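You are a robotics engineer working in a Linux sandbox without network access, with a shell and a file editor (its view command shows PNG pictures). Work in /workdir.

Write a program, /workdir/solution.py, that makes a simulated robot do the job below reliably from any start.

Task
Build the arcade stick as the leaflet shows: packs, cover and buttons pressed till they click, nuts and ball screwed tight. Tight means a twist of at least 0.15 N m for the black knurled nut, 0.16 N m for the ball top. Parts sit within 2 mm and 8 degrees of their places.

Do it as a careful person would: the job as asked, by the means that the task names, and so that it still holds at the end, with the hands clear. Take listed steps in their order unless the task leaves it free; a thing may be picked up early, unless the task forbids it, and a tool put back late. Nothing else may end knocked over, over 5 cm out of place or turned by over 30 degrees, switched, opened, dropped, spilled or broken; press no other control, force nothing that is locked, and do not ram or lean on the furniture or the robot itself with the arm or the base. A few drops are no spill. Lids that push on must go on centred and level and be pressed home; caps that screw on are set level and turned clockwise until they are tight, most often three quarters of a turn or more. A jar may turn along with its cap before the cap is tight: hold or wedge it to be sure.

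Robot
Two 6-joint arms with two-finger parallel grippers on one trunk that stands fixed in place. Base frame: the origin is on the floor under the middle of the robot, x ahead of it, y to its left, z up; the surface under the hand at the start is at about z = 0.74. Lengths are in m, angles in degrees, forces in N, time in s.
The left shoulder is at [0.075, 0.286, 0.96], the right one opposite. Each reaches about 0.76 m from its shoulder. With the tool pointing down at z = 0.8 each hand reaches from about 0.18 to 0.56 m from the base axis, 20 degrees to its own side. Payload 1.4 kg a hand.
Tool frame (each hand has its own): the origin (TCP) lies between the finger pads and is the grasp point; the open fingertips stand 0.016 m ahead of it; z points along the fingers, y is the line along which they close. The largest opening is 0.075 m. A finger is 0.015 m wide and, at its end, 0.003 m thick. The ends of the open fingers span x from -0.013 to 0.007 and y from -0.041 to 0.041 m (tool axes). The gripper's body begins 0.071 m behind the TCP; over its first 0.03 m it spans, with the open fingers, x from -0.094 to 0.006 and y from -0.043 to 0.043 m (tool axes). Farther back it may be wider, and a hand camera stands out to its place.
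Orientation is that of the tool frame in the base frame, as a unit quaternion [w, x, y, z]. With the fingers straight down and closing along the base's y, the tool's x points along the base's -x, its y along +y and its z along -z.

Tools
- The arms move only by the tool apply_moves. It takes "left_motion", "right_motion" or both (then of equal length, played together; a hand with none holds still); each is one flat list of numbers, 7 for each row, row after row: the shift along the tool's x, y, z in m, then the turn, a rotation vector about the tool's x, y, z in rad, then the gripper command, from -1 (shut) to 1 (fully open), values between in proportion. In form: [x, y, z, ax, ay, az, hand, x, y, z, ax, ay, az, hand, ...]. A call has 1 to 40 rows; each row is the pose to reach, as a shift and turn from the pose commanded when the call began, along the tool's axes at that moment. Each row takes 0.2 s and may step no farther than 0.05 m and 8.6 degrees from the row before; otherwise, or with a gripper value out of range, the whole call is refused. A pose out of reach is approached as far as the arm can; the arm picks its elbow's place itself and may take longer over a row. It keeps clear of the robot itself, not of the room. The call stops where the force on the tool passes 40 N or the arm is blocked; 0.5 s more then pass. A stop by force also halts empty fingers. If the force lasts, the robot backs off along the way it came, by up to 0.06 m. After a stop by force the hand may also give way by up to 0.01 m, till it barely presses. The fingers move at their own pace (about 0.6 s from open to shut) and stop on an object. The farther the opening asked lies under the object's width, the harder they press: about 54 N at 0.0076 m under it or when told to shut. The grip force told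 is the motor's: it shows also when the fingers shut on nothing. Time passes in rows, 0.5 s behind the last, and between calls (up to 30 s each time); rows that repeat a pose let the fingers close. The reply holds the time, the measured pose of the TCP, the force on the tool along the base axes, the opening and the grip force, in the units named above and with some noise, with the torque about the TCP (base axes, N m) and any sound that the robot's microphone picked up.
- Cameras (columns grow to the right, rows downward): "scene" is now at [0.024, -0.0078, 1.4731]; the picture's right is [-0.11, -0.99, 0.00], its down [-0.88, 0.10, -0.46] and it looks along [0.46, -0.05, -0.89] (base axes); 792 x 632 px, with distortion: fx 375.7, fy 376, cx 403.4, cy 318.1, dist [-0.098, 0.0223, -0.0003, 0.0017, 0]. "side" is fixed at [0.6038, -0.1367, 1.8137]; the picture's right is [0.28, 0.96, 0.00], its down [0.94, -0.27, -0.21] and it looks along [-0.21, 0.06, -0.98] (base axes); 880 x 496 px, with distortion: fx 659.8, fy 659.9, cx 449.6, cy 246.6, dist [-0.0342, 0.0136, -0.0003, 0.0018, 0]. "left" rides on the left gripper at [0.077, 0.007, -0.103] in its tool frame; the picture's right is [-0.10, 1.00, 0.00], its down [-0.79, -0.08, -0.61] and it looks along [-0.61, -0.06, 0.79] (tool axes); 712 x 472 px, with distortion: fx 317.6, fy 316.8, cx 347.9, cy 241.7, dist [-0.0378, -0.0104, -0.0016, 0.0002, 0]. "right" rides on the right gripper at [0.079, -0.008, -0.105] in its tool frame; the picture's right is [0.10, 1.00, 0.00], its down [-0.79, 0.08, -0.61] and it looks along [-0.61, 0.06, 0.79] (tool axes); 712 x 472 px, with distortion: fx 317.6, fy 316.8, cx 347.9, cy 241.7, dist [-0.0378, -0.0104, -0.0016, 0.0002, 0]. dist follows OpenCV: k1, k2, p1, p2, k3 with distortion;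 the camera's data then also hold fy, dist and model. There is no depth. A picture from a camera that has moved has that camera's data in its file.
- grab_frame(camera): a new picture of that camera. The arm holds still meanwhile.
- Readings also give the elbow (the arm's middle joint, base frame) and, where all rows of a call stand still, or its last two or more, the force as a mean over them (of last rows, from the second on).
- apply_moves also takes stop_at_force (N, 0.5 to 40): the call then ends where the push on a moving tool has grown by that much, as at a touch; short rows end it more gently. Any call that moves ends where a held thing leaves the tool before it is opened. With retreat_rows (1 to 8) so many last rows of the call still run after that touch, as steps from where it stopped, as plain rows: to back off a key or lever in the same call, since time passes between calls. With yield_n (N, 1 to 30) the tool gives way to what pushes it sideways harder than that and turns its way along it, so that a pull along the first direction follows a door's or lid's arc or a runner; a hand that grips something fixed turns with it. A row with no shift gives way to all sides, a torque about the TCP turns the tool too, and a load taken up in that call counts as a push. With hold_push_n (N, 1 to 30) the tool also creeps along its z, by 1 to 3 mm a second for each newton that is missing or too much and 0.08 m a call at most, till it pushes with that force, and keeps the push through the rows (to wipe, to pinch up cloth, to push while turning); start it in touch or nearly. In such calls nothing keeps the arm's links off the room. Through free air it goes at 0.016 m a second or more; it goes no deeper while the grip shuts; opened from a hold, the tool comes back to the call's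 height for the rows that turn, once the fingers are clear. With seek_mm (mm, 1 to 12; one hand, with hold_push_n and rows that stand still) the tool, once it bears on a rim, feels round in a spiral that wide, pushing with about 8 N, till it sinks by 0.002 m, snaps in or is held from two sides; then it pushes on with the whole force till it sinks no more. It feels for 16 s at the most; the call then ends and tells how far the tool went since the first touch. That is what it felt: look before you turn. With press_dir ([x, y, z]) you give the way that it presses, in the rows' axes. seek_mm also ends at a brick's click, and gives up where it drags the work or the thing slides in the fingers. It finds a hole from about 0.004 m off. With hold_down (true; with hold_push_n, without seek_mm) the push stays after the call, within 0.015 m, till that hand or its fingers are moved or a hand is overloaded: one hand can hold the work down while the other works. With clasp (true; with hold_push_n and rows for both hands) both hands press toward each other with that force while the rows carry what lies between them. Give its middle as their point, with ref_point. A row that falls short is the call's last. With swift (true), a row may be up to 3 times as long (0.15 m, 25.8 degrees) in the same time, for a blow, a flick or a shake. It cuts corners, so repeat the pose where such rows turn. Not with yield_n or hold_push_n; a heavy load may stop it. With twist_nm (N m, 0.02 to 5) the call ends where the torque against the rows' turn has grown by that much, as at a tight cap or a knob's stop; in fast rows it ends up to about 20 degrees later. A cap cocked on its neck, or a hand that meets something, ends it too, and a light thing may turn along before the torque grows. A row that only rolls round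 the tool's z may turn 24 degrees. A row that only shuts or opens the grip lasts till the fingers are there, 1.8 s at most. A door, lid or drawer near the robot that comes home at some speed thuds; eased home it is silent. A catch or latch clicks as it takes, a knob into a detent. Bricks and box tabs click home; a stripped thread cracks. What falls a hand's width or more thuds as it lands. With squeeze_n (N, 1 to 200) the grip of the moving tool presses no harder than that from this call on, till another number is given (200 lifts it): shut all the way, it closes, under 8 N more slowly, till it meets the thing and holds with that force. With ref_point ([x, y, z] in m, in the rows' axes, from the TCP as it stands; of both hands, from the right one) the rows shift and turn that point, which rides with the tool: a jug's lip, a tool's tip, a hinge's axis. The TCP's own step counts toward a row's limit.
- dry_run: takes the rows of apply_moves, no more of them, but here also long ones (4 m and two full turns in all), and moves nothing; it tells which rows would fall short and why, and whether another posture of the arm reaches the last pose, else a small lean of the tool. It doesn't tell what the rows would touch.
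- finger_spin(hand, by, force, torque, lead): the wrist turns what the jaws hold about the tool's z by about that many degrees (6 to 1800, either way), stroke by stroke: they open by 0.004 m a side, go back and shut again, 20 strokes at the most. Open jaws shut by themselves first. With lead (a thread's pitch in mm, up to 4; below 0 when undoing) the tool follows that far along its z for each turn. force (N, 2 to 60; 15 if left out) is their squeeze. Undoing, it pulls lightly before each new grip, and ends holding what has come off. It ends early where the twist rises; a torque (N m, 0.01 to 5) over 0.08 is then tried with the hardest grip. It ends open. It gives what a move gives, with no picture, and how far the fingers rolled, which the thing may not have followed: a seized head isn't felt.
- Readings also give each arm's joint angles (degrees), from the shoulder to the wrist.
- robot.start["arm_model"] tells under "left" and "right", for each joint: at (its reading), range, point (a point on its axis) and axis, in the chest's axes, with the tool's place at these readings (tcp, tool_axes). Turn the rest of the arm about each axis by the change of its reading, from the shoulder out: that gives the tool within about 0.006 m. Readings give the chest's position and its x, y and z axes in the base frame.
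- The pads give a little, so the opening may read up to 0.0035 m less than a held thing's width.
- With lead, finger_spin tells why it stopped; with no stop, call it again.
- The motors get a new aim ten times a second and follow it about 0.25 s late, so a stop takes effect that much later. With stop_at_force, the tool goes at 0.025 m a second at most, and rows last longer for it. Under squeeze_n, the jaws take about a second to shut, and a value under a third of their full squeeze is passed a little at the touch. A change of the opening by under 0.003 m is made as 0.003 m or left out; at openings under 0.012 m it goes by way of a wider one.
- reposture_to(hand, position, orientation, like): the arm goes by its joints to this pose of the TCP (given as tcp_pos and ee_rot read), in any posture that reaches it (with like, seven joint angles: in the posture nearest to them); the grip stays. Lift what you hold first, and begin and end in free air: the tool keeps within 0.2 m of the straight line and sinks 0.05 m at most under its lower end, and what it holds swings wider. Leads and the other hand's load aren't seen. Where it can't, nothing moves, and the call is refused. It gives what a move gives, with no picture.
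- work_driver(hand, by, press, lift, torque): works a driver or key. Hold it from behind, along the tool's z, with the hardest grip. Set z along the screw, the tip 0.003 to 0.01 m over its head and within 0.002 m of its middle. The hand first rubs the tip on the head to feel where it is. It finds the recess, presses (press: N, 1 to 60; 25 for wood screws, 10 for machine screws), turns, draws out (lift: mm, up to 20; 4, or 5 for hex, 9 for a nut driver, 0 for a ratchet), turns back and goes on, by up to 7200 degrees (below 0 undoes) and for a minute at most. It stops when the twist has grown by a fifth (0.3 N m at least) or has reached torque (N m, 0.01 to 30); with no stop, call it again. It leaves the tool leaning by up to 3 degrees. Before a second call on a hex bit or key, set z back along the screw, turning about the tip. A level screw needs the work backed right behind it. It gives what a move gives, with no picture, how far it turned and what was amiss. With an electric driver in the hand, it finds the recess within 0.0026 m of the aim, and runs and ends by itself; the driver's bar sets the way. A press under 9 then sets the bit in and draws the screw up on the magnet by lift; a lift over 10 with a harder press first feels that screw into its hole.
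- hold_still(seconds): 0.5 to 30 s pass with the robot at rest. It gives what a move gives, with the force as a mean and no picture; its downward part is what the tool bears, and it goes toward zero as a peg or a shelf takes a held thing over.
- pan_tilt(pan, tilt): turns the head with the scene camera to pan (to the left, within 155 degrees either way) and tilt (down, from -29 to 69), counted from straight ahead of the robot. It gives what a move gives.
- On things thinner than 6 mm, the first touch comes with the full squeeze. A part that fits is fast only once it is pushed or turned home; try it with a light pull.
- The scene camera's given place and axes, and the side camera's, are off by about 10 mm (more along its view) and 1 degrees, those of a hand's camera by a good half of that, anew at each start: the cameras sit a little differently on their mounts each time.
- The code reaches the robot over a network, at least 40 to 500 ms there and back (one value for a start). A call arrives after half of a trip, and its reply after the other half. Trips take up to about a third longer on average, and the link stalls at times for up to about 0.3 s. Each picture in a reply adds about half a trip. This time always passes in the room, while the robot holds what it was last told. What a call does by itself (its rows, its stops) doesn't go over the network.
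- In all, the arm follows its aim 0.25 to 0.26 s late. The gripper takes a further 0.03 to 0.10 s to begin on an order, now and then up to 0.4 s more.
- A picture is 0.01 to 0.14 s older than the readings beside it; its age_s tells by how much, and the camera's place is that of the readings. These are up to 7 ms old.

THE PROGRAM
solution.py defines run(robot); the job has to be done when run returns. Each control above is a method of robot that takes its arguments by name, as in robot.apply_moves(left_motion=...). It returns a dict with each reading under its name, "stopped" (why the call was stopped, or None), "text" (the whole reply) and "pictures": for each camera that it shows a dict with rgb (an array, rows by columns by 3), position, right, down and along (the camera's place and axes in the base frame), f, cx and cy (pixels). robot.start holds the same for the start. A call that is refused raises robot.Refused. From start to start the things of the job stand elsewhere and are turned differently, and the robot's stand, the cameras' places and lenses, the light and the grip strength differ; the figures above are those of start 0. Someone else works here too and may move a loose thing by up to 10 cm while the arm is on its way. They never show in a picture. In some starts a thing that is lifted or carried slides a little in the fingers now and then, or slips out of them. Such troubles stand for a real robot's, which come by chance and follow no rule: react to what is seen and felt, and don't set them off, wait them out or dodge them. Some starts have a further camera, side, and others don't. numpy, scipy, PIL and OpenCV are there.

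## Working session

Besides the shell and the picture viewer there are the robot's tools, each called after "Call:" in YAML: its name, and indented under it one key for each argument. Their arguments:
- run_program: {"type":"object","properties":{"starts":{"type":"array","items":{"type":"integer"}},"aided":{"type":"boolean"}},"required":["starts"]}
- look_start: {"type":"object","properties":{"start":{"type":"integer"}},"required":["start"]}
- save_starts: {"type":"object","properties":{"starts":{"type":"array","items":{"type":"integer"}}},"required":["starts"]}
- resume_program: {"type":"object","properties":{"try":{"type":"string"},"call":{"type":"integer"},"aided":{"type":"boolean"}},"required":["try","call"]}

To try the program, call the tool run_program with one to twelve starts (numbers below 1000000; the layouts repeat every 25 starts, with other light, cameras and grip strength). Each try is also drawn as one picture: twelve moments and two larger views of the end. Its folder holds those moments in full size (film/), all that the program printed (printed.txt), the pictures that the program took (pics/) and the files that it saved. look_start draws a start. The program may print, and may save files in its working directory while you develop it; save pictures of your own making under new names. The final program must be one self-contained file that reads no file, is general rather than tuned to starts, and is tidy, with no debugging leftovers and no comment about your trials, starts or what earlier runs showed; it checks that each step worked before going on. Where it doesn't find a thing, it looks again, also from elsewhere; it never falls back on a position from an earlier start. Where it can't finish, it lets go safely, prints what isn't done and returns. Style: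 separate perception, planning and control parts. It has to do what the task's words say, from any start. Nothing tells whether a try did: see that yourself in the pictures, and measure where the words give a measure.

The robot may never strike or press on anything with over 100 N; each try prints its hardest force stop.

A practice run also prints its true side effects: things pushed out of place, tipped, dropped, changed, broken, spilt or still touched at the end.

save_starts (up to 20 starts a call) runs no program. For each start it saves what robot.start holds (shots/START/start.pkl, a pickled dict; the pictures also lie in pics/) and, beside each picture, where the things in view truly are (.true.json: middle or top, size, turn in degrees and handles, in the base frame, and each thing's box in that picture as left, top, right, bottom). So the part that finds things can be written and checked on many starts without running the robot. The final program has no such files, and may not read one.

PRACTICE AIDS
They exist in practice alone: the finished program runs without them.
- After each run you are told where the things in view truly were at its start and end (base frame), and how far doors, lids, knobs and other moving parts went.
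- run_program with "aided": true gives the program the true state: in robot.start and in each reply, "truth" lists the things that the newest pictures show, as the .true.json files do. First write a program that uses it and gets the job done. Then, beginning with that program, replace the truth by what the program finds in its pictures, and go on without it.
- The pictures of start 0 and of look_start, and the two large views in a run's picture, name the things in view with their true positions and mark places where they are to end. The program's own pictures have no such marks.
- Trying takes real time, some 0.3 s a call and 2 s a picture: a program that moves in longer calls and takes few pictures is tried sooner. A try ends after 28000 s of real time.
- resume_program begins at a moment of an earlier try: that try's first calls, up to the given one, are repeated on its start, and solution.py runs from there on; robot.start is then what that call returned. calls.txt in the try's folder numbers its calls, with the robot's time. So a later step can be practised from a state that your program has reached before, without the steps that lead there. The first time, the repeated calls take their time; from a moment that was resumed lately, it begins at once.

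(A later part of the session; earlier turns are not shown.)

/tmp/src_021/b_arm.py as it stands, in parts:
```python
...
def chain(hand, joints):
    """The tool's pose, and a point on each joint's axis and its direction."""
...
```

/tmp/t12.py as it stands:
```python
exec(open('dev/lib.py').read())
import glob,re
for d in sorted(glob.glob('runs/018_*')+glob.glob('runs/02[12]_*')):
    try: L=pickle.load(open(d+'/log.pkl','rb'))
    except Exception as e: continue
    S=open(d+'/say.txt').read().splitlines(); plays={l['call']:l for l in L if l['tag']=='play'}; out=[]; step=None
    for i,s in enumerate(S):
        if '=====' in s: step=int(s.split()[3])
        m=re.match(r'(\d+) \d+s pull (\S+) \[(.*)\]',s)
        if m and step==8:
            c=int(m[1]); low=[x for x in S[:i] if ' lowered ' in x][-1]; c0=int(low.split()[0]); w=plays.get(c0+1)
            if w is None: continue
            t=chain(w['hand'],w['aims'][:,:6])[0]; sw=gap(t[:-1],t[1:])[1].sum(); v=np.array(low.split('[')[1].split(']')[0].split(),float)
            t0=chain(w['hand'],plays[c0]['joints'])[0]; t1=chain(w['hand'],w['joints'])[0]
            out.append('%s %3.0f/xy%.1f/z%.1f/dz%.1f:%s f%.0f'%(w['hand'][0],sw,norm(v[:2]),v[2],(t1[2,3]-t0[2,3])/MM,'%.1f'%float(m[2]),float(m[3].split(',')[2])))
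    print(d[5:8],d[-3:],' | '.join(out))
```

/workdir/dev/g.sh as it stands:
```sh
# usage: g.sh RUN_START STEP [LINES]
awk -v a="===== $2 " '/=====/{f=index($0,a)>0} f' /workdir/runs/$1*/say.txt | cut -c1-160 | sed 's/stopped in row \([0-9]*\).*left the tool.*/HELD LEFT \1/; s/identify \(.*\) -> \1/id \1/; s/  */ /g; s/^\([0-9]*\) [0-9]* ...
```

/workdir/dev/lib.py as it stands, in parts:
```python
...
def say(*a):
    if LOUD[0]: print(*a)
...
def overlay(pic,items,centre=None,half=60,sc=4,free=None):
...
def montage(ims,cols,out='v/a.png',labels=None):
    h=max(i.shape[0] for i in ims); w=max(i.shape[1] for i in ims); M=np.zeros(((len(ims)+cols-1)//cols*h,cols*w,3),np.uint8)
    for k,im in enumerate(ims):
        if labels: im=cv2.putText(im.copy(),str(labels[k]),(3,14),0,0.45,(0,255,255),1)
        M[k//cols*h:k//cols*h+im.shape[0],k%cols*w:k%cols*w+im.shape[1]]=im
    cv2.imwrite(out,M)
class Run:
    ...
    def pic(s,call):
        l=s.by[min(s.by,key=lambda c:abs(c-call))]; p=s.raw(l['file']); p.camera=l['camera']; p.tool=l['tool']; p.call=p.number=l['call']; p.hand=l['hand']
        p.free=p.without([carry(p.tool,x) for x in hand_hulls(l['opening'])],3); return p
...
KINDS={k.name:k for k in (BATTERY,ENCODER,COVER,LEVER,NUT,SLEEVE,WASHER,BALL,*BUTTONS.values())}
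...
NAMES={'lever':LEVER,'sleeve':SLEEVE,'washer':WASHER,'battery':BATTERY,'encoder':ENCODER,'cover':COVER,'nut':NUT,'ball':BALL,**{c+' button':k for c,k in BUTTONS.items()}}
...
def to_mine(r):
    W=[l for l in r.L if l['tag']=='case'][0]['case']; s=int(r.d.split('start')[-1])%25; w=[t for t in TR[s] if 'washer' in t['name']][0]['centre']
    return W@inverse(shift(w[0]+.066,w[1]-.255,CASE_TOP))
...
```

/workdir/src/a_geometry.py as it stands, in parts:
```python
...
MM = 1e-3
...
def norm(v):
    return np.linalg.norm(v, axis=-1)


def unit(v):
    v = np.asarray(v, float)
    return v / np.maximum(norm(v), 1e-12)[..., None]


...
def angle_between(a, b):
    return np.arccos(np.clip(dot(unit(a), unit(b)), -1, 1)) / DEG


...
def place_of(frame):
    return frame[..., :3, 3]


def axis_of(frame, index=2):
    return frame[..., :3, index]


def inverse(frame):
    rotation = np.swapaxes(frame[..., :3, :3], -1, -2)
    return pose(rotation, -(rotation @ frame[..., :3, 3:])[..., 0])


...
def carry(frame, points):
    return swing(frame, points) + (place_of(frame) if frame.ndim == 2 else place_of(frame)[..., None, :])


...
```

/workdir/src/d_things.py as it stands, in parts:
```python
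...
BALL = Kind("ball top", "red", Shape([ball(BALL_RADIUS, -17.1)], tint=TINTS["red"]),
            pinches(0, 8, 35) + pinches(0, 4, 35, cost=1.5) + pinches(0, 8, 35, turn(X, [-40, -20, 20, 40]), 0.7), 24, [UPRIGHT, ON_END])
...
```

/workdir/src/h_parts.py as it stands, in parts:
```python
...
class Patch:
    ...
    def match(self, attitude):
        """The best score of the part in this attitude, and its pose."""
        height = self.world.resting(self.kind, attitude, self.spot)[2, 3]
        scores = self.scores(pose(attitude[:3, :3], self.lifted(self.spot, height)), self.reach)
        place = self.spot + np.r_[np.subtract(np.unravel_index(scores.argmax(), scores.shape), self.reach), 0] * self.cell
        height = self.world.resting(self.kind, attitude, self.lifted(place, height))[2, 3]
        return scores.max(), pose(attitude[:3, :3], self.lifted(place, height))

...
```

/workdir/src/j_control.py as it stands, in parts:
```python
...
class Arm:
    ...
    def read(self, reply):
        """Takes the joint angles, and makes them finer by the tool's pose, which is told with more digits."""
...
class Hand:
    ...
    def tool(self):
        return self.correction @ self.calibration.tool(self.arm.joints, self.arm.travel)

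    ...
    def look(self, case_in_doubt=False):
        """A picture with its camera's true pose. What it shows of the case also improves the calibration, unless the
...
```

```bash
cd /workdir; sed -i "s/if '=====' in s: step=int(s.split()\[3\])/if re.match(r'\\\\d+ \\\\d+s =====',s): step=int(s.split()[3])/" /tmp/t12.py; python3 /tmp/t12.py | tail -22; cat > /tmp/t13.py <<'EOF'
exec(open('dev/lib.py').read())
r=Run(sys.argv[1])
for l in r.L:
    if l['tag']=='play' and int(sys.argv[2])<=l['call']<=int(sys.argv[3]):
        t=[x for x in l['text'].splitlines() if not x.startswith(('left_','right_','chest','head','t:'))]
        print(l['call'],len(l['aims']),l['aims'][-1,:6],l['joints'],place_of(chain(l['hand'],l['joints'])[0])/MM,t[:3])
EOF
python3 /tmp/t13.py 022_start389 489 507
```

```text
021 376 l 196/xy0.9/z6.2/dz2.4:1.2 f-11
021 377 l  56/xy1.5/z6.4/dz-9.6:0.8 f-9
021 378 r  76/xy2.3/z6.5/dz-1.9:1.2 f-5
021 379 l 115/xy3.0/z5.8/dz-2.1:1.4 f-4
021 380 l  53/xy1.3/z7.7/dz-2.5:1.6 f-9
021 381 l  75/xy1.2/z5.3/dz-2.0:0.6 f-10
021 382 l  55/xy1.4/z5.9/dz-2.7:2.3 f-6
021 383 l  56/xy2.1/z5.8/dz-2.0:2.0 f-3
021 384 l 151/xy1.0/z6.3/dz-1.6:1.1 f-9
021 385 l  66/xy1.6/z4.6/dz0.3:1.0 f-10
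022 386 l 125/xy1.9/z3.8/dz0.7:1.5 f-10
022 387 l  90/xy1.0/z5.6/dz-0.3:0.8 f-8
022 388 l  62/xy0.5/z6.0/dz-4.0:1.7 f-9
022 389 r  55/xy2.8/z7.4/dz-2.0:7.3 f-0 | r  55/xy0.9/z7.9/dz-2.1:10.5 f-2 | r  56/xy4.8/z9.5/dz-3.0:10.8 f-0 | r  66/xy2.4/z6.1/dz-2.2:8.1 f-2 | r  65/xy1.3/z6.5/dz-2.1:10.7 f-3 | r  65/xy1.2/z6.4/dz-1.6:9.2 f-1 | r  56/xy2.3/z6.8/dz-2.2:2.6 f-6
022 390 l 143/xy0.9/z7.7/dz2.5:2.1 f-6
022 391 l  61/xy2.4/z4.1/dz1.8:1.4 f-10
022 392 l  96/xy2.4/z5.6/dz-0.2:1.1 f-9
022 393 l  75/xy0.9/z6.5/dz2.4:1.0 f-11
022 394 l  71/xy1.6/z6.1/dz0.8:1.1 f-11
022 395 l  66/xy0.8/z6.5/dz-0.3:0.9 f-10
022 396 l 140/xy2.2/z6.5/dz-0.2:10.4 f-1 | l 140/xy1.0/z5.6/dz0.3:7.9 f-2 | l 125/xy1.5/z4.8/dz-0.6:14.0 f-0 | l 110/xy1.4/z6.0/dz-0.7:0.8 f-8
022 397 l 141/xy1.6/z5.8/dz-1.3:1.4 f-6
490 22 [ 33.27  56.32  47.32  52.82  80.67 -27.42] [ 33.24  56.1   47.11  53.4   80.43 -27.57] [517.01   8.6  872.7 ] ["right joints allow a turn about the tool's z of: [150.0, -90.0]", 'stops so far: 3']
491 12 [ 35.76  59.58  44.24  57.31 100.71  27.04] [35.7  57.44 44.8  55.47 99.98 26.75] [511.9   13.29 870.71] ["right joints allow a turn about the tool's z of: [90.0, -150.0]", 'stops so far: 3']
492 1 [35.7  58.13 41.47 58.53 99.98 26.73] [35.48 57.34 43.26 57.64 99.88 26.63] [510.71  10.11 877.81] ["right joints allow a turn about the tool's z of: [90.0, -150.0]", 'stops so far: 3']
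493 2 [35.48 58.56 38.94 61.43 99.88 26.61] [35.49 57.25 41.29 60.22 99.9  26.6 ] [508.2    8.3  886.69] ["right joints allow a turn about the tool's z of: [90.0, -150.0]", 'stops so far: 3']
494 14 [ 33.    57.2   40.86  58.85  80.31 -27.59] [ 33.37  58.62  40.02  59.52  80.8  -27.16] [515.7   8.2 881.4] ["right joints allow a turn about the tool's z of: [150.0, -90.0]", 'stops so far: 3']
497 23 [ 33.    56.27  47.4   52.79  80.52 -27.44] [ 32.88  56.56  46.09  54.1   79.99 -27.49] [518.61   7.11 873.2 ] ["right joints allow a turn about the tool's z of: [150.0, -90.0]", 'stops so far: 3']
498 12 [ 35.76  59.52  44.34  57.27 100.71  27.04] [35.66 57.86 43.89 56.06 99.85 26.6 ] [512.38  13.48 871.1 ] ["right joints allow a turn about the tool's z of: [90.0, -150.0]", 'stops so far: 3']
499 1 [35.66 58.74 40.46 59.17 99.85 26.58] [35.62 57.94 41.34 58.71 99.83 26.52] [511.61  12.5  881.51] ["right joints allow a turn about the tool's z of: [90.0, -150.0]", 'stops so far: 3']
500 1 [35.62 59.1  37.93 61.64 99.83 26.5 ] [35.59 57.78 40.26 60.18 99.8  26.47] [510.28  11.19 887.29] ["right joints allow a turn about the tool's z of: [90.0, -150.0]", 'stops so far: 3']
501 14 [ 32.99  57.14  40.95  58.82  80.3  -27.61] [ 33.23  58.19  41.43  59.15  80.71 -27.08] [513.51   5.6  878.2 ] ["right joints allow a turn about the tool's z of: [150.0, -90.0]", 'stops so far: 3']
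504 22 [ 32.97  56.51  46.72  53.11  80.49 -27.48] [ 32.87  56.77  45.58  53.27  80.   -27.59] [523.11   9.71 875.  ] ["right joints allow a turn about the tool's z of: [150.0, -90.0]", 'stops so far: 3']
505 12 [ 35.7   59.88  43.68  57.55 100.68  26.97] [ 35.47  58.14  43.03  57.31 100.11  26.29] [512.1   9.8 872. ] ["right joints allow a turn about the tool's z of: [90.0, -150.0]", 'stops so far: 3']
506 1 [ 35.47  59.2   39.49  60.47 100.11  26.27] [ 35.44  58.08  40.66  59.76 100.12  26.33] [511.49   9.   882.8 ] ["right joints allow a turn about the tool's z of: [90.0, -150.0]", 'stops so far: 3']
507 1 [ 35.44  59.2   37.7   62.3  100.12  26.31] [ 35.41  58.01  38.98  61.36 100.09  26.32] [511.3    8.69 890.9 ] ["right joints allow a turn about the tool's z of: [90.0, -150.0]", 'stops so far: 3']
```

```bash
cd /workdir; cat > /tmp/t14.py <<'EOF'
exec(open('dev/lib.py').read())
import re
for d in sorted(glob.glob('runs/02[12]_*')):
    r=Run(d); M=to_mine(r); S=open(d+'/say.txt').read().splitlines(); out=[]
    for l in r.L:
        if l['tag']=='held' and l['kind']=='ball top':
            c=l['call']; T=r.truths.get(c) or r.truths.get(c-1) or []
            b=[t for t in T if 'ball' in t['name']]
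            nxt=[s for s in S if int(s.split()[0]) in range(c,c+6) and (' lowered ' in s or ' pull ' in s)] if all(s.split()[0].isdigit() for s in S) else []
            if b and nxt and int(nxt[0].split()[0])==c+1:
                e=(place_of(l['frame'])-carry(M,np.array(b[0]['centre'])))/MM
                out.append('%d e%s z%s pull %s'%(c,np.round(e,1),nxt[0].split('[')[1].split()[2],nxt[1].split()[3][:4] if len(nxt)>1 else '-'))
                last=b[0]
    print(d[-3:],' | '.join(out))
print(last)
EOF
python3 /tmp/t14.py
```

```text
374 361 e[ 1.2 -0.  -3.2] z5.48 pull 1.37
375 384 e[ 0.3 -2.6 -0.8] z6.33 pull 1.49
376 353 e[-1.6 -2.1  0.3] z6.24 pull 1.17
377 366 e[-0.2 -0.1 -0.5] z6.37 pull 0.75
378 
379 373 e[-0.3 -0.1 -0.5] z5.82 pull 1.39
380 373 e[ 0.1  0.1 -0.8] z7.68 pull 1.60
381 359 e[ 0.  -0.7 -1.1] z5.33 pull 0.63
382 408 e[-0.6  1.3 -0.5] z5.94 pull 2.27
383 538 e[ 0.7 -0.2 -0.7] z5.82 pull 1.95
384 383 e[ 1.6  1.7 -0.5] z6.3 pull 1.09
385 481 e[ 0.2 -1.  -2.3] z4.59 pull 1.01
386 376 e[ 1.3 -0.2 -2.8] z3.75 pull 1.51
387 386 e[ 0.8 -0.2 -1. ] z5.63 pull 0.80
388 355 e[ 0.6 -0.2 -0.5] z5.95 pull 1.67
389 489 e[ 2.6  0.9 -0.3] z7.37 pull 7.28 | 496 e[ 0.8  2.1 -0.8] z7.89 pull 10.4 | 503 e[ 1.   1.5 -2. ] z9.53 pull 10.8 | 534 e[ 1.3  1.3 -1.3] z6.1 pull 8.10 | 541 e[ 1.8  0.2 -1.5] z6.5 pull 10.7 | 548 e[ 0.8  1.1 -1.4] z6.43 pull 9.21 | 590 e[ 1.3  1.1 -0.4] z6.77 pull 2.58
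390 354 e[ 2.7  1.8 -0.3] z7.68 pull 2.10
391 329 e[-0.2 -0.9 -2.4] z4.14 pull 1.43
392 360 e[ 0.9 -0.  -0.6] z5.61 pull 1.10
393 338 e[ 0.1 -0.2 -0.5] z6.5 pull 1.04
394 351 e[ 0.1  0.1 -0.5] z6.09 pull 1.08
395 347 e[-0.1  0.2  0.1] z6.46 pull 0.89
396 405 e[ 0.8 -0.2 -0.6] z6.53 pull 10.3 | 413 e[ 1.8 -0.5 -2.7] z5.58 pull 7.92 | 421 e[ 1.8 -0.7 -3.3] z4.85 pull 14.0 | 455 e[ 0.3  0.  -0.7] z6.05 pull 0.76
397 338 e[-0.1 -0.2 -0.7] z5.76 pull 1.41
{'name': 'ball top', 'centre': [0.473, 0.052, 0.88], 'size': [0.035, 0.035, 0.033], 'yaw': -90.0, 'tilt': 1, 'foot_top_z': [0.863, 0.897]}
```

```bash
cd /workdir; sed -i "s/out.append('%d e%s z%s pull %s'%(c,np.round(e,1),/out.append('%d tilt %s mine %.0f z%s pull %s'%(c,b[0].get('tilt'),angle_between(axis_of(l['frame']),Z),/" /tmp/t14.py; python3 /tmp/t14.py; python3 /tmp/t13.py 022_start396 405 410;  python3 /tmp/t13.py 022_start396 455 459
```

```text
374 361 tilt 1 mine 1 z5.48 pull 1.37
375 384 tilt 2 mine 0 z6.33 pull 1.49
376 353 tilt 1 mine 1 z6.24 pull 1.17
377 366 tilt 3 mine 1 z6.37 pull 0.75
378 
379 373 tilt 2 mine 2 z5.82 pull 1.39
380 373 tilt 2 mine 1 z7.68 pull 1.60
381 359 tilt 2 mine 1 z5.33 pull 0.63
382 408 tilt 3 mine 1 z5.94 pull 2.27
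383 538 tilt 1 mine 1 z5.82 pull 1.95
384 383 tilt 3 mine 1 z6.3 pull 1.09
385 481 tilt 1 mine 1 z4.59 pull 1.01
386 376 tilt 1 mine 1 z3.75 pull 1.51
387 386 tilt 2 mine 1 z5.63 pull 0.80
388 355 tilt 1 mine 0 z5.95 pull 1.67
389 489 tilt 1 mine 2 z7.37 pull 7.28 | 496 tilt 3 mine 2 z7.89 pull 10.4 | 503 tilt 2 mine 2 z9.53 pull 10.8 | 534 tilt 2 mine 1 z6.1 pull 8.10 | 541 tilt 3 mine 2 z6.5 pull 10.7 | 548 tilt 2 mine 3 z6.43 pull 9.21 | 590 tilt 4 mine 1 z6.77 pull 2.58
390 354 tilt 1 mine 1 z7.68 pull 2.10
391 329 tilt 1 mine 1 z4.14 pull 1.43
392 360 tilt 1 mine 1 z5.61 pull 1.10
393 338 tilt 2 mine 1 z6.5 pull 1.04
394 351 tilt 1 mine 2 z6.09 pull 1.08
395 347 tilt 2 mine 1 z6.46 pull 0.89
396 405 tilt 3 mine 1 z6.53 pull 10.3 | 413 tilt 3 mine 1 z5.58 pull 7.92 | 421 tilt 3 mine 2 z4.85 pull 14.0 | 455 tilt 1 mine 1 z6.05 pull 0.76
397 338 tilt 1 mine 1 z5.76 pull 1.41
{'name': 'ball top', 'centre': [0.473, 0.052, 0.88], 'size': [0.035, 0.035, 0.033], 'yaw': -90.0, 'tilt': 1, 'foot_top_z': [0.863, 0.897]}
406 22 [30.51 48.83 63.06 56.88 95.52 28.43] [30.53 48.16 62.12 58.25 95.34 28.22] [468.51  53.   863.09] ["left joints allow a turn about the tool's z of: [150.0, -90.0]", 'stops so far: 1']
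407 29 [  29.93   58.27   46.47   83.27   75.57 -112.23] [  30.     56.47   46.68   82.81   74.79 -111.49] [476.1   55.   862.89] ["left joints allow a turn about the tool's z of: [0.0, -10.0]", 'stops so far: 1']
408 1 [  30.     54.24   46.6    82.75   74.79 -111.51] [  29.99   55.97   46.59   83.11   74.69 -111.6 ] [476.   54.8 867.4] ["left joints allow a turn about the tool's z of: [0.0, -20.0]", 'stops so far: 1']
409 1 [  30.     54.33   45.51   83.74   74.79 -111.51] [  30.03   55.95   45.19   83.8    74.7  -111.59] [478.32  53.1  873.7 ] ["left joints allow a turn about the tool's z of: [0.0, -10.0]", 'stops so far: 1']
410 1 [  30.03   53.89   45.11   83.74   74.7  -111.61] [  30.07   55.42   45.19   83.59   74.7  -111.59] [479.59  51.91 878.  ] ["left joints allow a turn about the tool's z of: [0.0, -10.0]", 'stops so far: 1']
456 22 [31.19 47.25 66.14 52.58 90.5  -0.61] [31.02 46.69 65.08 53.89 89.97 -0.85] [470.59  53.8  862.2 ] ["left joints allow a turn about the tool's z of: [120.0, -120.0]", 'stops so far: 1']
457 23 [  29.33   55.7    51.3    79.8    73.72 -112.84] [  29.44   54.     51.61   79.2    73.13 -111.78] [474.71  55.4  861.5 ] ["left joints allow a turn about the tool's z of: [0.0, -30.0]", 'stops so far: 1']
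458 1 [  29.44   53.66   48.77   82.04   73.13 -111.8 ] [  29.51   54.46   50.59   80.16   73.01 -111.73] [473.89  54.81 862.31] ["left joints allow a turn about the tool's z of: [0.0, -20.0]", 'stops so far: 1']
459 2 [  29.44   54.     51.61   79.2    73.13 -111.78] [  29.45   54.12   51.2    79.3    72.98 -111.72] [475.49  54.41 862.4 ] ["left joints allow a turn about the tool's z of: [0.0, -30.0]", 'stops so far: 1']
```

```bash
cd /workdir; cat > /tmp/t15.py <<'EOF'
exec(open('dev/lib.py').read())
import re
rows=[]
for d in sorted(glob.glob('runs/018_*')+glob.glob('runs/02[12]_*')):
    try: r=Run(d)
    except Exception: continue
    M=to_mine(r); out=[]; prior=None; lastc=-99
    for l in r.L:
        if l['tag']=='fit' and l['kind']=='ball top': prior=None
        if l['tag']=='held' and l['kind']=='ball top':
            c=l['call']; T=r.truths.get(c) or []; look=r.by[c]; tool=look['tool']
            if prior is None: prior=inverse(tool)@l['before']; first=True
            else: first=False
            b=[t for t in T if 'ball' in t['name']]
            if b:
                t=carry(M,np.array(b[0]['centre']))-np.array([0,0,.0005]); los=unit(t-place_of(look['camera'])); y=tool[:3,1]; u=unit(np.cross(y,los)); B=np.array([los,u,y])
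                ep=B@(place_of(tool@prior)-t)/MM; ef=B@(place_of(l['frame'])-t)/MM
                rows.append(np.r_[first,ep,ef]); out.append('%s%s>%s'%('*' if first else '',np.round(ep[:2],1),np.round(ef[:2],1)))
    print(d[-3:],' '.join(out).replace('  ',' ').replace('[ ','['))
R=np.array(rows)
for f in (1,0):
    X=R[R[:,0]==f,1:]; print(f,len(X),'mean',X.mean(0),'rms',np.sqrt((X**2).mean(0)),'median abs',np.median(abs(X),0))
EOF
python3 /tmp/t15.py | cut -c1-260
```

```text
362 *[-0.6 -1.5]>[1.4 -1.3] [-0.7 -0.3]>[1.3 -0.1]
363 *[-0.3 0.1]>[1.7 -0.2] [-1.1 0.4]>[0.2 0.3]
364 *[-1.9 0.5]>[-2.3 2.9] [-0.2 -2.6]>[-0.1 -0.4] *[1.2 -0.2]>[0.3 -0.3] [1.3 -0. ]>[0.8 -0.3] [1. 1.3]>[0.2 1.1] [1.3 1.8]>[0.6 1.7]
365 *[0.8 -1.4]>[0.8 -1.5] *[-0.4 2.9]>[1.3 2.4] [0.5 0.7]>[2.3 0. ]
366 *[-1.5 -0. ]>[1.1 0.8] [-0.8 -1. ]>[1.8 -0.2]
367 *[-0.6 -1.7]>[1.4 -1. ] [-1.3 -1.2]>[4.6 -0.4] [-1.3 -0.8]>[4. 0.3]
368 *[-0.4 -0.9]>[-0.1 -0.6] [-0.4 0.4]>[-0.4 0.8]
369 *[-1. -1.4]>[0.9 -1. ] [-1.7 -0.8]>[0.3 -0.4]
370 *[-0.8 0. ]>[-0.2 -0.2] [-0.4 -0.8]>[1.3 -0.3]
371 *[1.3 -1.1]>[1.4 -0.1] [0.8 -1. ]>[0.9 0. ]
372 *[-1.3 -0.9]>[0.5 -0.4] [-0.6 -0.7]>[1.2 -0.2]
373 *[-1.3 -0.7]>[-0.1 -0.4] [-0.7 -0.1]>[0.9 -0.1]
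374 *[-2.5 -0.1]>[-2.2 -0.4] [0.2 0.8]>[2.8 0.8]
375 *[0.2 -1.2]>[0. -1.1] *[-0.5 1.3]>[1.6 0.1] [0.5 1.6]>[2.6 0.3]
376 *[-1.2 0.3]>[-0.8 0.4] [-2.4 1.3]>[-2.1 1.6]
377 *[-0.3 1.5]>[-0.1 0.8] [-0.8 -0.5]>[-0.1 -0.1]
378 *[-1.2 -1.4]>[-0.7 -0.4] [-0.8 -0.7]>[0.6 0.1]
379 *[-0.4 -0.3]>[-0. 0.] [-0.6 -0.1]>[-0.2 0.2]
380 *[-1.4 -0.5]>[-1.2 -0.1] *[-1.1 -2.3]>[0.9 -1.8] [-0.4 -1. ]>[0.4 0. ]
381 *[-0.9 -0.8]>[0.1 -0.3] [-0. -0.7]>[0.9 -0.2]
382 *[-0.1 0.3]>[0.4 -0.3] [-1.1 0.1]>[-0.6 -0.5]
383 *[0.2 0.2]>[1.2 -0.4] [-0.4 0.3]>[0.7 -0.3]
384 *[-1.5 -1.1]>[-2.1 -1.5] *[-1.5 0.9]>[0.7 -0. ] [0.1 0.9]>[2.3 -0.3]
385 *[-1.5 -0.5]>[-0.5 0.1] [-0.1 -0.8]>[2. 0.2]
386 *[-0.5 -2.8]>[1.1 -0.9] *[-0.7 0.1]>[-0.3 -0.5] [-0.  0.1]>[2.6 0.4]
387 *[-1.8 -1.6]>[0.3 -1.1] [-1.8 -0.6]>[0.7 -0. ]
388 *[-0.8 -0.6]>[0.8 0.2] [-0.6 -0.7]>[0.3 -0.1]
389 *[1.2 -1.5]>[4.5 -0.8] [-0.5 -1.8]>[1.5 -1.5] [-0.2 -1.3]>[1.9 -1. ] [0.5 -0.3]>[2.3 0.1] *[-0.7 -1.5]>[4.8 -0.3] [-1.2 -1. ]>[1.9 -0.2] [-0.8 -0.5]>[1.5 0.2] [-0.4 -0.7]>[1.7 0. ] *[-1.3 -0.3]>[-0.4 0.2] [-0.4 -1.1]>[1.1 -0.8]
390 *[0.5 -1.5]>[0.8 -1.4] *[-2.2 2. ]>[1.3 1.8] [-1.1 0.4]>[3.2 -0.1]
391 *[-1.2 -0.4]>[1.1 0.7] [-1. -0.6]>[2.1 0.3]
392 *[-1.3 -0.4]>[0.7 -0.4] [-2. -0.3]>[0.4 -0.3]
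393 *[0.1 -1.1]>[-0.2 -0.6] [0.3 -0.8]>[0.1 -0.2]
394 *[-1.1 -0.4]>[0.1 -0.2] [-1.3 -0.2]>[-0.1 0.1]
395 *[-0.4 -0.8]>[-0.9 -0.3] [-0.1 -0.7]>[-0.6 -0.3]
396 *[-0.2 -0.1]>[0.5 -0.4] [0. -0.1]>[0.7 -0.4] [-0.7 0.3]>[2.8 0.5] [-0.4 0.4]>[3.3 0.8] *[0.9 -1. ]>[0.3 -0.4] [0.9 -0.5]>[0.3 0. ]
397 *[-1.1 -0.7]>[0.3 -0.8] [-1.4 0.3]>[0.1 0.2]
1 46 mean [-0.68 -0.49 -0.04  0.44 -0.24 -0.04] rms [1.11 1.17 0.8  1.37 0.93 0.81] median abs [0.94 0.84 0.35 0.75 0.42 0.42]
0 49 mean [-0.45 -0.27 -0.02  1.16  0.03 -0.02] rms [0.93 0.88 0.68 1.73 0.55 0.69] median abs [0.68 0.7  0.29 0.94 0.25 0.29]
```

```bash
cd /workdir; cat > /tmp/t16.py <<'EOF'
exec(open('dev/lib.py').read())
import re
from collections import defaultdict
rows=defaultdict(list)
for d in sorted(glob.glob('runs/018_*')+glob.glob('runs/02[12]_*')):
    try: r=Run(d)
    except Exception: continue
    M=to_mine(r); prior=None
    for l in r.L:
        if l['tag']=='fit': prior=None
        if l['tag']=='held':
            c=l['call']; T=r.truths.get(c) or []; look=r.by[c]; tool=look['tool']; k=KINDS[l['kind']]
            if prior is None: prior=inverse(tool)@l['before']; first=True
            else: first=False
            b=[carry(M,np.array(t['centre'])) for t in T if any(s in t['name'] for s,kk in NAMES.items() if kk is k)]
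            b=[t for t in b if norm(t-place_of(l['frame']))<.015]
            if b and not first and tool[2,3]>.8:
                t=b[0]-np.array([0,0,.0005])*(k is BALL); los=unit(t-place_of(look['camera'])); y=tool[:3,1]; u=unit(np.cross(y,los)); B=np.array([los,u,y])
                ep=B@(place_of(tool@prior)-t)/MM; ef=B@(place_of(l['frame'])-t)/MM
                rows[k.name].append(np.r_[ep,ef])
for k,X in rows.items():
    X=np.array(X); print('%-14s'%k,len(X),'median',np.median(X,0),'rms',np.sqrt((X**2).mean(0)),'q90',np.quantile(abs(X),.9,axis=0))
EOF
python3 /tmp/t16.py | cut -c1-260; bash dev/g.sh 022_start389 10 40 | cut -c1-200;  bash dev/g.sh 022_start392 17 70 | cut -c1-200
```

```text
battery pack   37 median [-0.41 -0.04 -0.06  0.19 -0.14  0.01] rms [0.63 0.56 0.33 0.55 0.36 0.29] q90 [0.91 1.03 0.58 0.86 0.61 0.51]
encoder        37 median [-0.12  0.32 -0.04  0.31  0.02  0.02] rms [0.53 0.55 0.34 0.54 0.3  0.3 ] q90 [0.82 0.84 0.53 0.81 0.52 0.43]
bay cover      38 median [-0.29  0.23 -0.04  0.48  0.28  0.05] rms [1.23 0.67 0.55 0.69 0.78 0.5 ] q90 [1.57 1.07 0.85 1.01 1.03 0.87]
lever unit     36 median [-0.04 -0.47 -0.02 -0.19 -0.34 -0.12] rms [0.77 0.73 0.38 0.53 0.49 0.4 ] q90 [1.19 1.12 0.64 0.73 0.74 0.6 ]
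knurled nut    76 median [-0.13  0.04 -0.04  0.32 -0.08 -0.07] rms [1.   0.71 0.56 1.17 0.51 0.53] q90 [1.48 1.16 0.67 2.1  0.87 0.69]
shaft sleeve   37 median [-0.05  0.25 -0.13 -0.04  0.14 -0.13] rms [0.97 1.02 1.01 1.11 0.52 1.03] q90 [1.65 1.27 0.78 2.01 0.93 0.73]
dust washer    38 median [ 0.83 -0.04 -0.19  0.21 -0.2  -0.15] rms [1.14 0.78 1.03 0.92 0.71 1.04] q90 [1.97 1.02 0.92 1.51 0.6  0.93]
ball top       49 median [-0.45 -0.46 -0.1   0.91 -0.04 -0.08] rms [0.93 0.88 0.68 1.73 0.55 0.69] q90 [1.35 1.31 1.23 2.84 0.88 1.23]
white button   75 median [-0.16  0.03  0.07 -1.02 -0.05 -0.02] rms [0.69 1.03 0.64 1.46 0.72 0.62] q90 [1.01 1.47 1.03 2.02 0.79 0.96]
orange button  41 median [-0.45 -0.18 -0.17 -0.69 -0.34 -0.19] rms [0.88 0.82 0.68 1.33 0.61 0.68] q90 [1.38 1.32 0.92 2.14 0.96 0.95]
red button     35 median [-0.55  0.14 -0.09 -0.69 -0.06 -0.12] rms [0.85 0.67 0.58 1.16 0.47 0.58] q90 [1.07 1.06 0.95 1.83 0.75 0.93]
yellow button  35 median [-0.22 -0.19  0.51 -0.62 -0.39  0.39] rms [0.59 1.07 0.92 1.   0.76 0.85] q90 [0.97 1.36 1.06 1.39 1.06 1.05]
green button   38 median [-0.31 -0.11 -0.05 -0.51 -0.15 -0.05] rms [0.86 0.85 0.5  1.5  0.55 0.5 ] q90 [1.34 1.25 0.67 1.89 0.85 0.74]
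blue button    36 median [-0.3   0.11 -0.17 -0.49 -0.1  -0.33] rms [0.78 0.7  0.57 1.13 0.5  0.59] q90 [1.26 1.13 0.94 2.03 0.71 0.99]
691 ===== 10 orange button cpu 57
693 id orange button views 1 rivals 0 score 1.87 tilt 0 slant 42 [-0.39 2.12 0.32] [ 583.59 -427.85 762.75]
693 take orange button right cost 1.2 lean 23 width 0.027 rough False
696 id orange button views 2 rivals 0 score 1.50 tilt 10 slant 11 [-0.55 -3.46 1.21] [ 583.05 -431.31 763.96]
696 id blue button views 1 rivals 0 score 1.83 tilt 1 slant 16 [0.41 0.58 0.1 ] [ 643.21 -361.43 762.6 ]
696 id blue button views 1 rivals 0 score 1.77 tilt 23 slant 23 [-1.92 2.52 5.73] [ 673.66 -432.4 760.23]
697 at grasp [-0.2 -1.79 0.92 -0.02 -0.2 -0.36]
698 gripped 0.0255 50.9 0.027
700 held orange button evidence 0.79 0.93 0.38 support 0.46 58 [ 0.02 -0.09 0.65 -0.09 0.23 -0.05]
700 hover cost 2.0 lean 30
703 held orange button evidence 1.05 1.05 0.51 support 0.52 58 [ 0.07 -0.09 -0.17 -0.13 -0.05 -0.07]
704 lowered to 17.5 [ 0.45 3.05 21.3 0.35 -0.31 0.27] [1.3, -0.1, 0.6]
705 hover cost 2.0 lean 30
708 held orange button evidence 1.02 1.00 0.45 support 0.51 57 [ 0.08 -0. -0.25 -0.04 -0.23 -0.03]
709 lowered to 17.5 [-1.62 -0.62 18.18 -0.03 0.17 0.13] [0.7, 0.0, 1.3]
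710 lowered to 10.0 [-1.85 0.29 15.22 0.32 0.25 0.26] [-2.3, -1.0, 2.5]
711 hover cost 2.0 lean 30
714 held orange button evidence 1.09 1.04 0.53 support 0.55 57 [ 0.01 -0.01 0. -0. -0. -0. ]
715 lowered to 17.5 [-1.28 -0.23 20.21 -0.07 0.13 0.09] [2.2, -1.1, 1.0]
716 lowered to 10.0 [-2.6 -0.99 14.63 0.26 0.36 0.12] [-4.7, 0.0, 1.8]
717 MISHAP the orange button did not go in 
719 ===== 10 orange button cpu 59
719 set down [ 467.75 -318.01 781.64] cost 7.9 lean 30 tilt 0
728 id orange button views 1 rivals 0 score 1.62 tilt 1 slant 23 [ 1.21 4.4 -2.31] [ 470.26 -309.25 762.43]
728 id red button views 1 rivals 0 score 1.75 tilt 0 slant 44 [-0.11 1.04 0.07] [ 380.74 -373.09 762.57]
728 take orange button right cost 1.1 lean 23 width 0.027 rough False
731 id orange button views 2 rivals 0 score 1.31 tilt 0 slant 10 [-0.11 0.26 0.05] [ 470.14 -309. 762.48]
732 at grasp [ 2.15 -0.81 -0.03 -0.05 -0.56 -0.03]
733 gripped 0.0257 50.9 0.027
735 held orange button evidence 0.60 0.79 0.49 support 0.37 74 [ 0.67 -0.29 0.38 -0.36 -1.4 -0.16]
735 hover cost 1.0 lean 24
738 held orange button evidence 0.98 1.09 0.68 support 0.47 74 [ 0.05 -0.07 -0.78 -0.13 -0.7 -0.06]
739 lowered to 17.5 [-0.25 2.97 18.74 0.15 -0.11 0.3 ] [4.8, -1.4, 2.8]
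740 lowered to 10.0 [-0.79 1.41 8.99 0.15 0.1 0.15] [2.6, 0.4, -0.5]
742 press right lean 15
747 >> apply_moves None heard: snap
747 push 14 [-2.06 -1.91 -6.03 -0.53 0.49 -0.03] [5.1, -0.7, 14.7]
749 done orange button fast True
652 ===== 17 blue button cpu 58
654 id blue button views 1 rivals 0 score 1.40 tilt 85 slant 25 [1.01 0.59 0.16] [ 452.84 -510.41 755.7 ]
656 id blue button views 2 rivals 0 score 1.53 tilt 84 slant 34 [-0.21 0.51 0.54] [ 452.63 -509.9 756.24]
658 id blue button views 3 rivals 0 score 1.48 tilt 85 slant 38 [-0.3 -0.22 0.11] [ 452.33 -510.11 756.35]
658 take blue button right cost 6.2 lean 28 width 0.033 rough False
661 id blue button views 4 rivals 0 score 1.50 tilt 85 slant 15 [-0.59 -0.65 -0.26] [ 451.74 -510.76 756.09]
662 at grasp [ 1.31 -2.41 3.18 -0.29 -0.47 0.08]
664 at grasp [ 0.16 -2.57 0.72 -0.25 -0.12 -0.14]
666 at grasp [ 0.72 -1.41 2.92 -0.29 -0.15 -0.12]
668 gripped 0.0316 57.9 0.033
670 held blue button evidence 0.68 0.80 0.44 support 0.57 86 [-0.56 0.01 -0.19 0.11 0.19 -0.16]
670 hover cost 5.2 lean 60
673 held blue button evidence 0.47 0.49 0.29 support 0.33 86 [ 0.01 0. 0.01 0. 0. -0. ]
674 lowered to 17.5 [ 0.37 0.47 20.5 -0.42 -0.04 0.4 ] [-1.2, -0.1, 2.1]
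675 lowered to 10.0 [-0.4 0.4 18.58 -0.83 -0.75 0.52] [-1.5, 1.2, 3.7]
676 hover cost 5.2 lean 60
679 held blue button evidence 0.50 0.53 0.31 support 0.34 86 [-0.04 0. -0.02 0. 0.01 -0. ]
680 lowered to 17.5 [ 0.64 1.35 20.47 -0.19 -0.28 0.1 ] [0.6, 2.7, 2.0]
681 lowered to 10.0 [-0.32 0.09 18.85 -1.33 -0.35 0.58] [-1.8, 3.0, 4.3]
682 hover cost 5.2 lean 60
685 held blue button evidence 0.50 0.53 0.30 support 0.34 86 [ 0. 0.02 0. 0. 0. -0. ]
686 lowered to 17.5 [ 0.94 0.14 19.93 -0.01 0.21 0.24] [0.1, -0.7, 2.0]
687 lowered to 10.0 [ 0.78 0.03 18.56 -0.79 -0.3 0.58] [-1.9, -0.4, 3.7]
688 MISHAP the blue button did not go in 
690 ===== 17 blue button cpu 60
690 set down [301.86 -0.63 788.67] cost 0.0 lean 0 tilt 60
699 id blue button views 1 rivals 0 score 1.63 tilt 85 slant 27 [ 7.99 1.25 -4.19] [305.91 -1.52 763.67]
702 id blue button views 2 rivals 0 score 1.49 tilt 84 slant 30 [-0.39 -1.36 0.7 ] [305.52 -2.88 764.37]
705 id blue button views 3 rivals 0 score 1.27 tilt 85 slant 39 [-0.09 1.83 -0.28] [305.43 -1.05 764.09]
706 take blue button left cost 11.7 lean 2 width 0.033 rough False
709 id blue button views 4 rivals 0 score 1.38 tilt 85 slant 32 [ 0.25 -0.66 0.07] [305.69 -1.71 764.16]
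710 at grasp [-2.21 0.15 0.38 -0.07 0.24 -0.07]
711 gripped 0.0316 58.1 0.033
713 held blue button evidence 0.31 0.64 0.96 support 0.42 91 [-2.18 -0.09 -0.27 0.04 1.86 0.21]
713 set down [459.59 189.11 774.62] cost 12.0 lean 5 tilt 85
720 id blue button views 1 rivals 0 score 1.62 tilt 85 slant 26 [-1.54 -1.12 1.15] [457.7 176.94 764.09]
722 id blue button views 2 rivals 0 score 1.72 tilt 85 slant 33 [-0.77 0.27 -0.08] [456.93 177.21 764.02]
724 id blue button views 3 rivals 0 score 1.94 tilt 85 slant 33 [-0.31 0.75 -0.06] [456.62 177.96 763.96]
724 take blue button left cost 4.5 lean 40 width 0.033 rough False
727 id blue button views 4 rivals 0 score 1.39 tilt 85 slant 7 [ 0.19 -0.33 0.09] [456.81 177.63 764.04]
728 at grasp [ 0.35 -0.33 -0.44 -0.17 0.01 0.13]
729 gripped 0.0312 58.4 0.033
731 held blue button evidence 0.58 0.61 0.50 support 0.44 94 [-0.25 -0.07 -0.48 -0.01 -0.85 0. ]
731 hover cost 3.3 lean 44
734 held blue button evidence 0.26 0.31 0.27 support 0.21 94 [-0.02 -0.02 -0.01 0. 0. -0. ]
735 lowered to 17.5 [ 0.96 -0.21 20.63 0.04 -0.2 -0.36] [-1.2, 1.5, 2.2]
736 lowered to 10.0 [-0.47 -0.23 19.06 0.3 -0.26 -0.03] [-1.4, 1.8, 4.4]
737 hover cost 3.3 lean 44
740 held blue button evidence 0.33 0.39 0.33 support 0.25 94 [-0. 0.01 0. 0. -0. -0. ]
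741 lowered to 17.5 [-1.02 0.02 18.63 -0.27 -0.01 0.02] [-1.8, 1.4, 0.3]
742 lowered to 10.0 [-1.73 -0.18 9.84 0.03 0.3 -0.07] [-1.1, 0.7, 0.3]
745 press right lean 0
750 >> apply_moves None heard: snap
750 push 14 [-0.06 -0.27 -3.18 -0.12 -0.09 0.07] [0.6, 0.2, 16.6]
752 done blue button fast True
```

```bash
cd /workdir; cat > /tmp/t17.py <<'EOF'
exec(open('dev/lib.py').read())
r=Run('022_start392'); M=to_mine(r); ims=[]
for l in r.L:
    if l['tag']=='held' and l['call'] in (670,673,685,731,734,740):
        c=l['call']; T=r.truths.get(c) or []; k=KINDS[l['kind']]
        b=[t for t in T if 'blue b' in t['name']]
        print(c,place_of(l['frame'])/MM,'tilt %.0f'%angle_between(axis_of(l['frame']),Z),[(carry(M,np.array(t['centre']))/MM,t.get('tilt')) for t in b])
        ims.append(overlay(r.pic(c),[(k.shape,l['frame'])],half=110,sc=2))
montage(ims,3)
EOF
python3 /tmp/t17.py
```

```text
670 [ 452.73 -510.5   788.14] tilt 85 [(array([ 451.55, -223.34,  792.  ]), 0)]
673 [ 420.89 -146.99  835.59] tilt 1 [(array([ 451.55, -223.34,  792.  ]), 0)]
685 [ 416.96 -150.09  826.54] tilt 1 [(array([ 451.55, -223.34,  792.  ]), 0)]
731 [457.22 177.3  799.16] tilt 84 [(array([ 451.55, -223.34,  792.  ]), 0)]
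734 [ 419.12 -154.1   838.76] tilt 1 [(array([ 451.55, -223.34,  792.  ]), 0)]
740 [ 419.75 -147.14  819.43] tilt 1 [(array([ 451.55, -223.34,  792.  ]), 0)]
```

View /workdir/v/a.png

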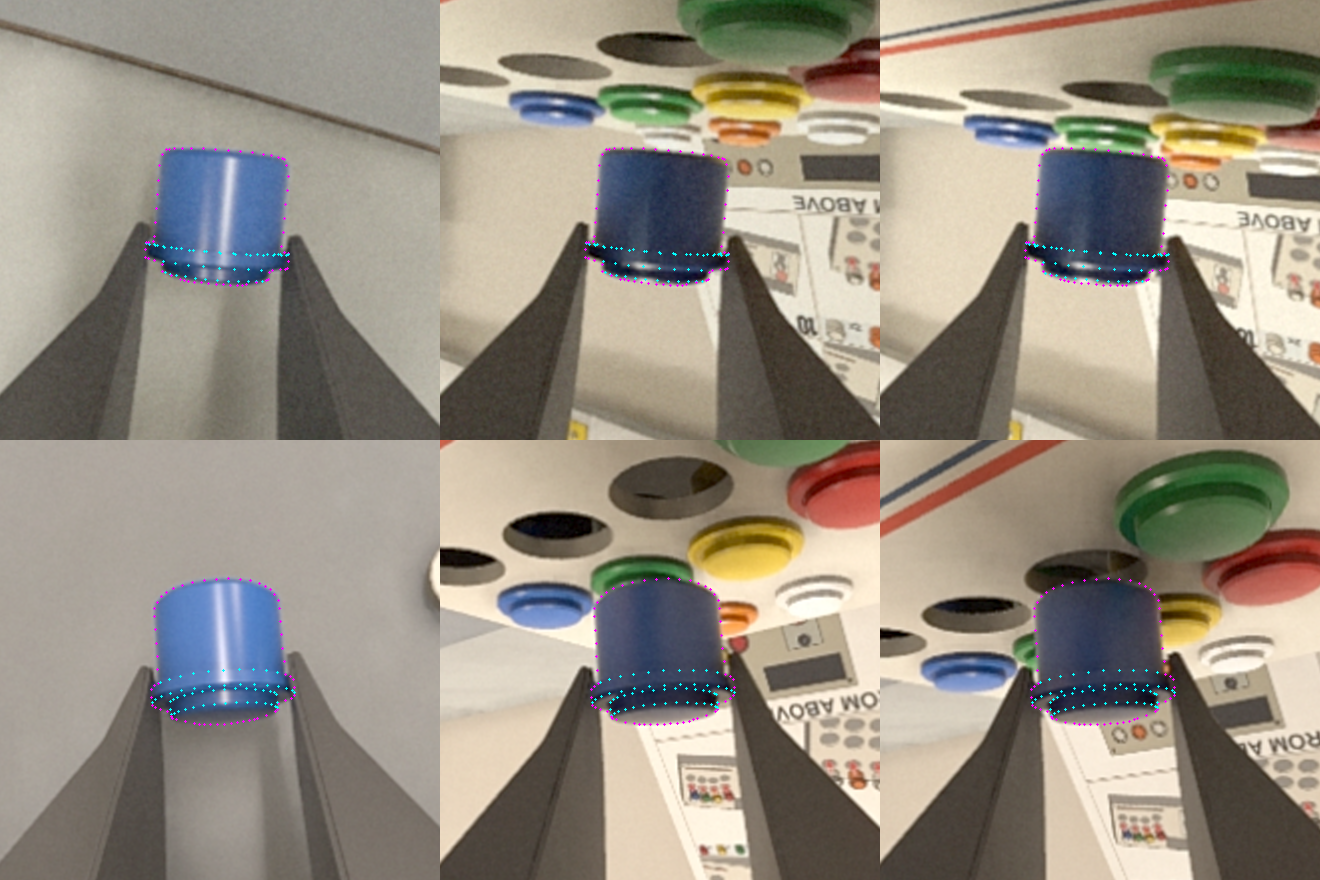

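```bash
cd /workdir; cat > /tmp/t18.py <<'EOF'
import glob,re
from collections import Counter,defaultdict
C=defaultdict(Counter); bad=[]
for d in sorted(glob.glob('runs/018_*')+glob.glob('runs/02[1-9]_*')):
    S=open(d+'/say.txt').read().splitlines(); n=0; kind=None; hov=False; info=[]
    def close(ok):
        global n,info
        if n: 
            C[kind][n if ok else 'fail']+=1
            if not ok or n==3: bad.append((d[-3:],kind,ok,info))
        n=0; info=[]
    for s in S:
        m=re.match(r'\d+ \d+s (.*)',s)
        if not m: continue
        t=m[1]
        if t.startswith('====='): close(True); kind=' '.join(t.split()[2:-2]); kind='button' if 'button' in kind else kind
        elif t.startswith('hover'): hov=True; lean=t.split()[-1]
        elif t.startswith('lowered'):
            if hov: n+=1; info.append('')
            hov=False; v=t.split('[')[1].split()[:3]; info[-1]='L%s(%s)'%(lean,' '.join('%.1f'%float(x) for x in v))
        elif t.startswith('MISHAP'): close('did not go in' not in t)
    close(True)
for k,c in C.items(): print(k,dict(c))
for b in bad: print(*b)
EOF
python3 /tmp/t18.py
```

```text
battery pack {1: 35, 2: 1}
encoder {1: 35, 2: 1}
bay cover {1: 35, 2: 1}
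lever unit {1: 36}
knurled nut {2: 2, 1: 68, 3: 1}
shaft sleeve {1: 35, 2: 1}
dust washer {1: 34, 2: 2}
ball top {1: 36, 3: 1, 'fail': 3}
button {1: 387, 2: 6, 'fail': 3}
364 ball top True ['L36(-0.9 1.9 6.1)', 'L36(0.4 1.1 5.8)', 'L36(-0.7 -0.3 5.1)']
373 button False ['L16(-1.5 -0.1 15.0)', 'L16(-0.0 0.3 16.4)', 'L17(-0.2 0.3 16.2)']
387 knurled nut True ['L44(3.8 -3.8 8.5)', 'L43(3.9 -3.7 9.1)', 'L43(-1.2 0.3 7.0)']
389 ball top False ['L21(-1.8 2.1 7.4)', 'L21(-0.2 0.9 7.9)', 'L21(3.5 3.3 9.5)']
389 ball top False ['L24(-1.4 2.0 6.1)', 'L24(-0.9 0.9 6.5)', 'L24(-1.2 -0.1 6.4)']
389 button False ['L30(0.5 3.0 21.3)', 'L30(-1.9 0.3 15.2)', 'L30(-2.6 -1.0 14.6)']
392 button False ['L60(-0.4 0.4 18.6)', 'L60(-0.3 0.1 18.9)', 'L60(0.8 0.0 18.6)']
396 ball top False ['L14(-1.9 -1.3 6.5)', 'L14(-1.0 -0.1 5.6)', 'L14(-0.4 -1.4 4.8)']
```

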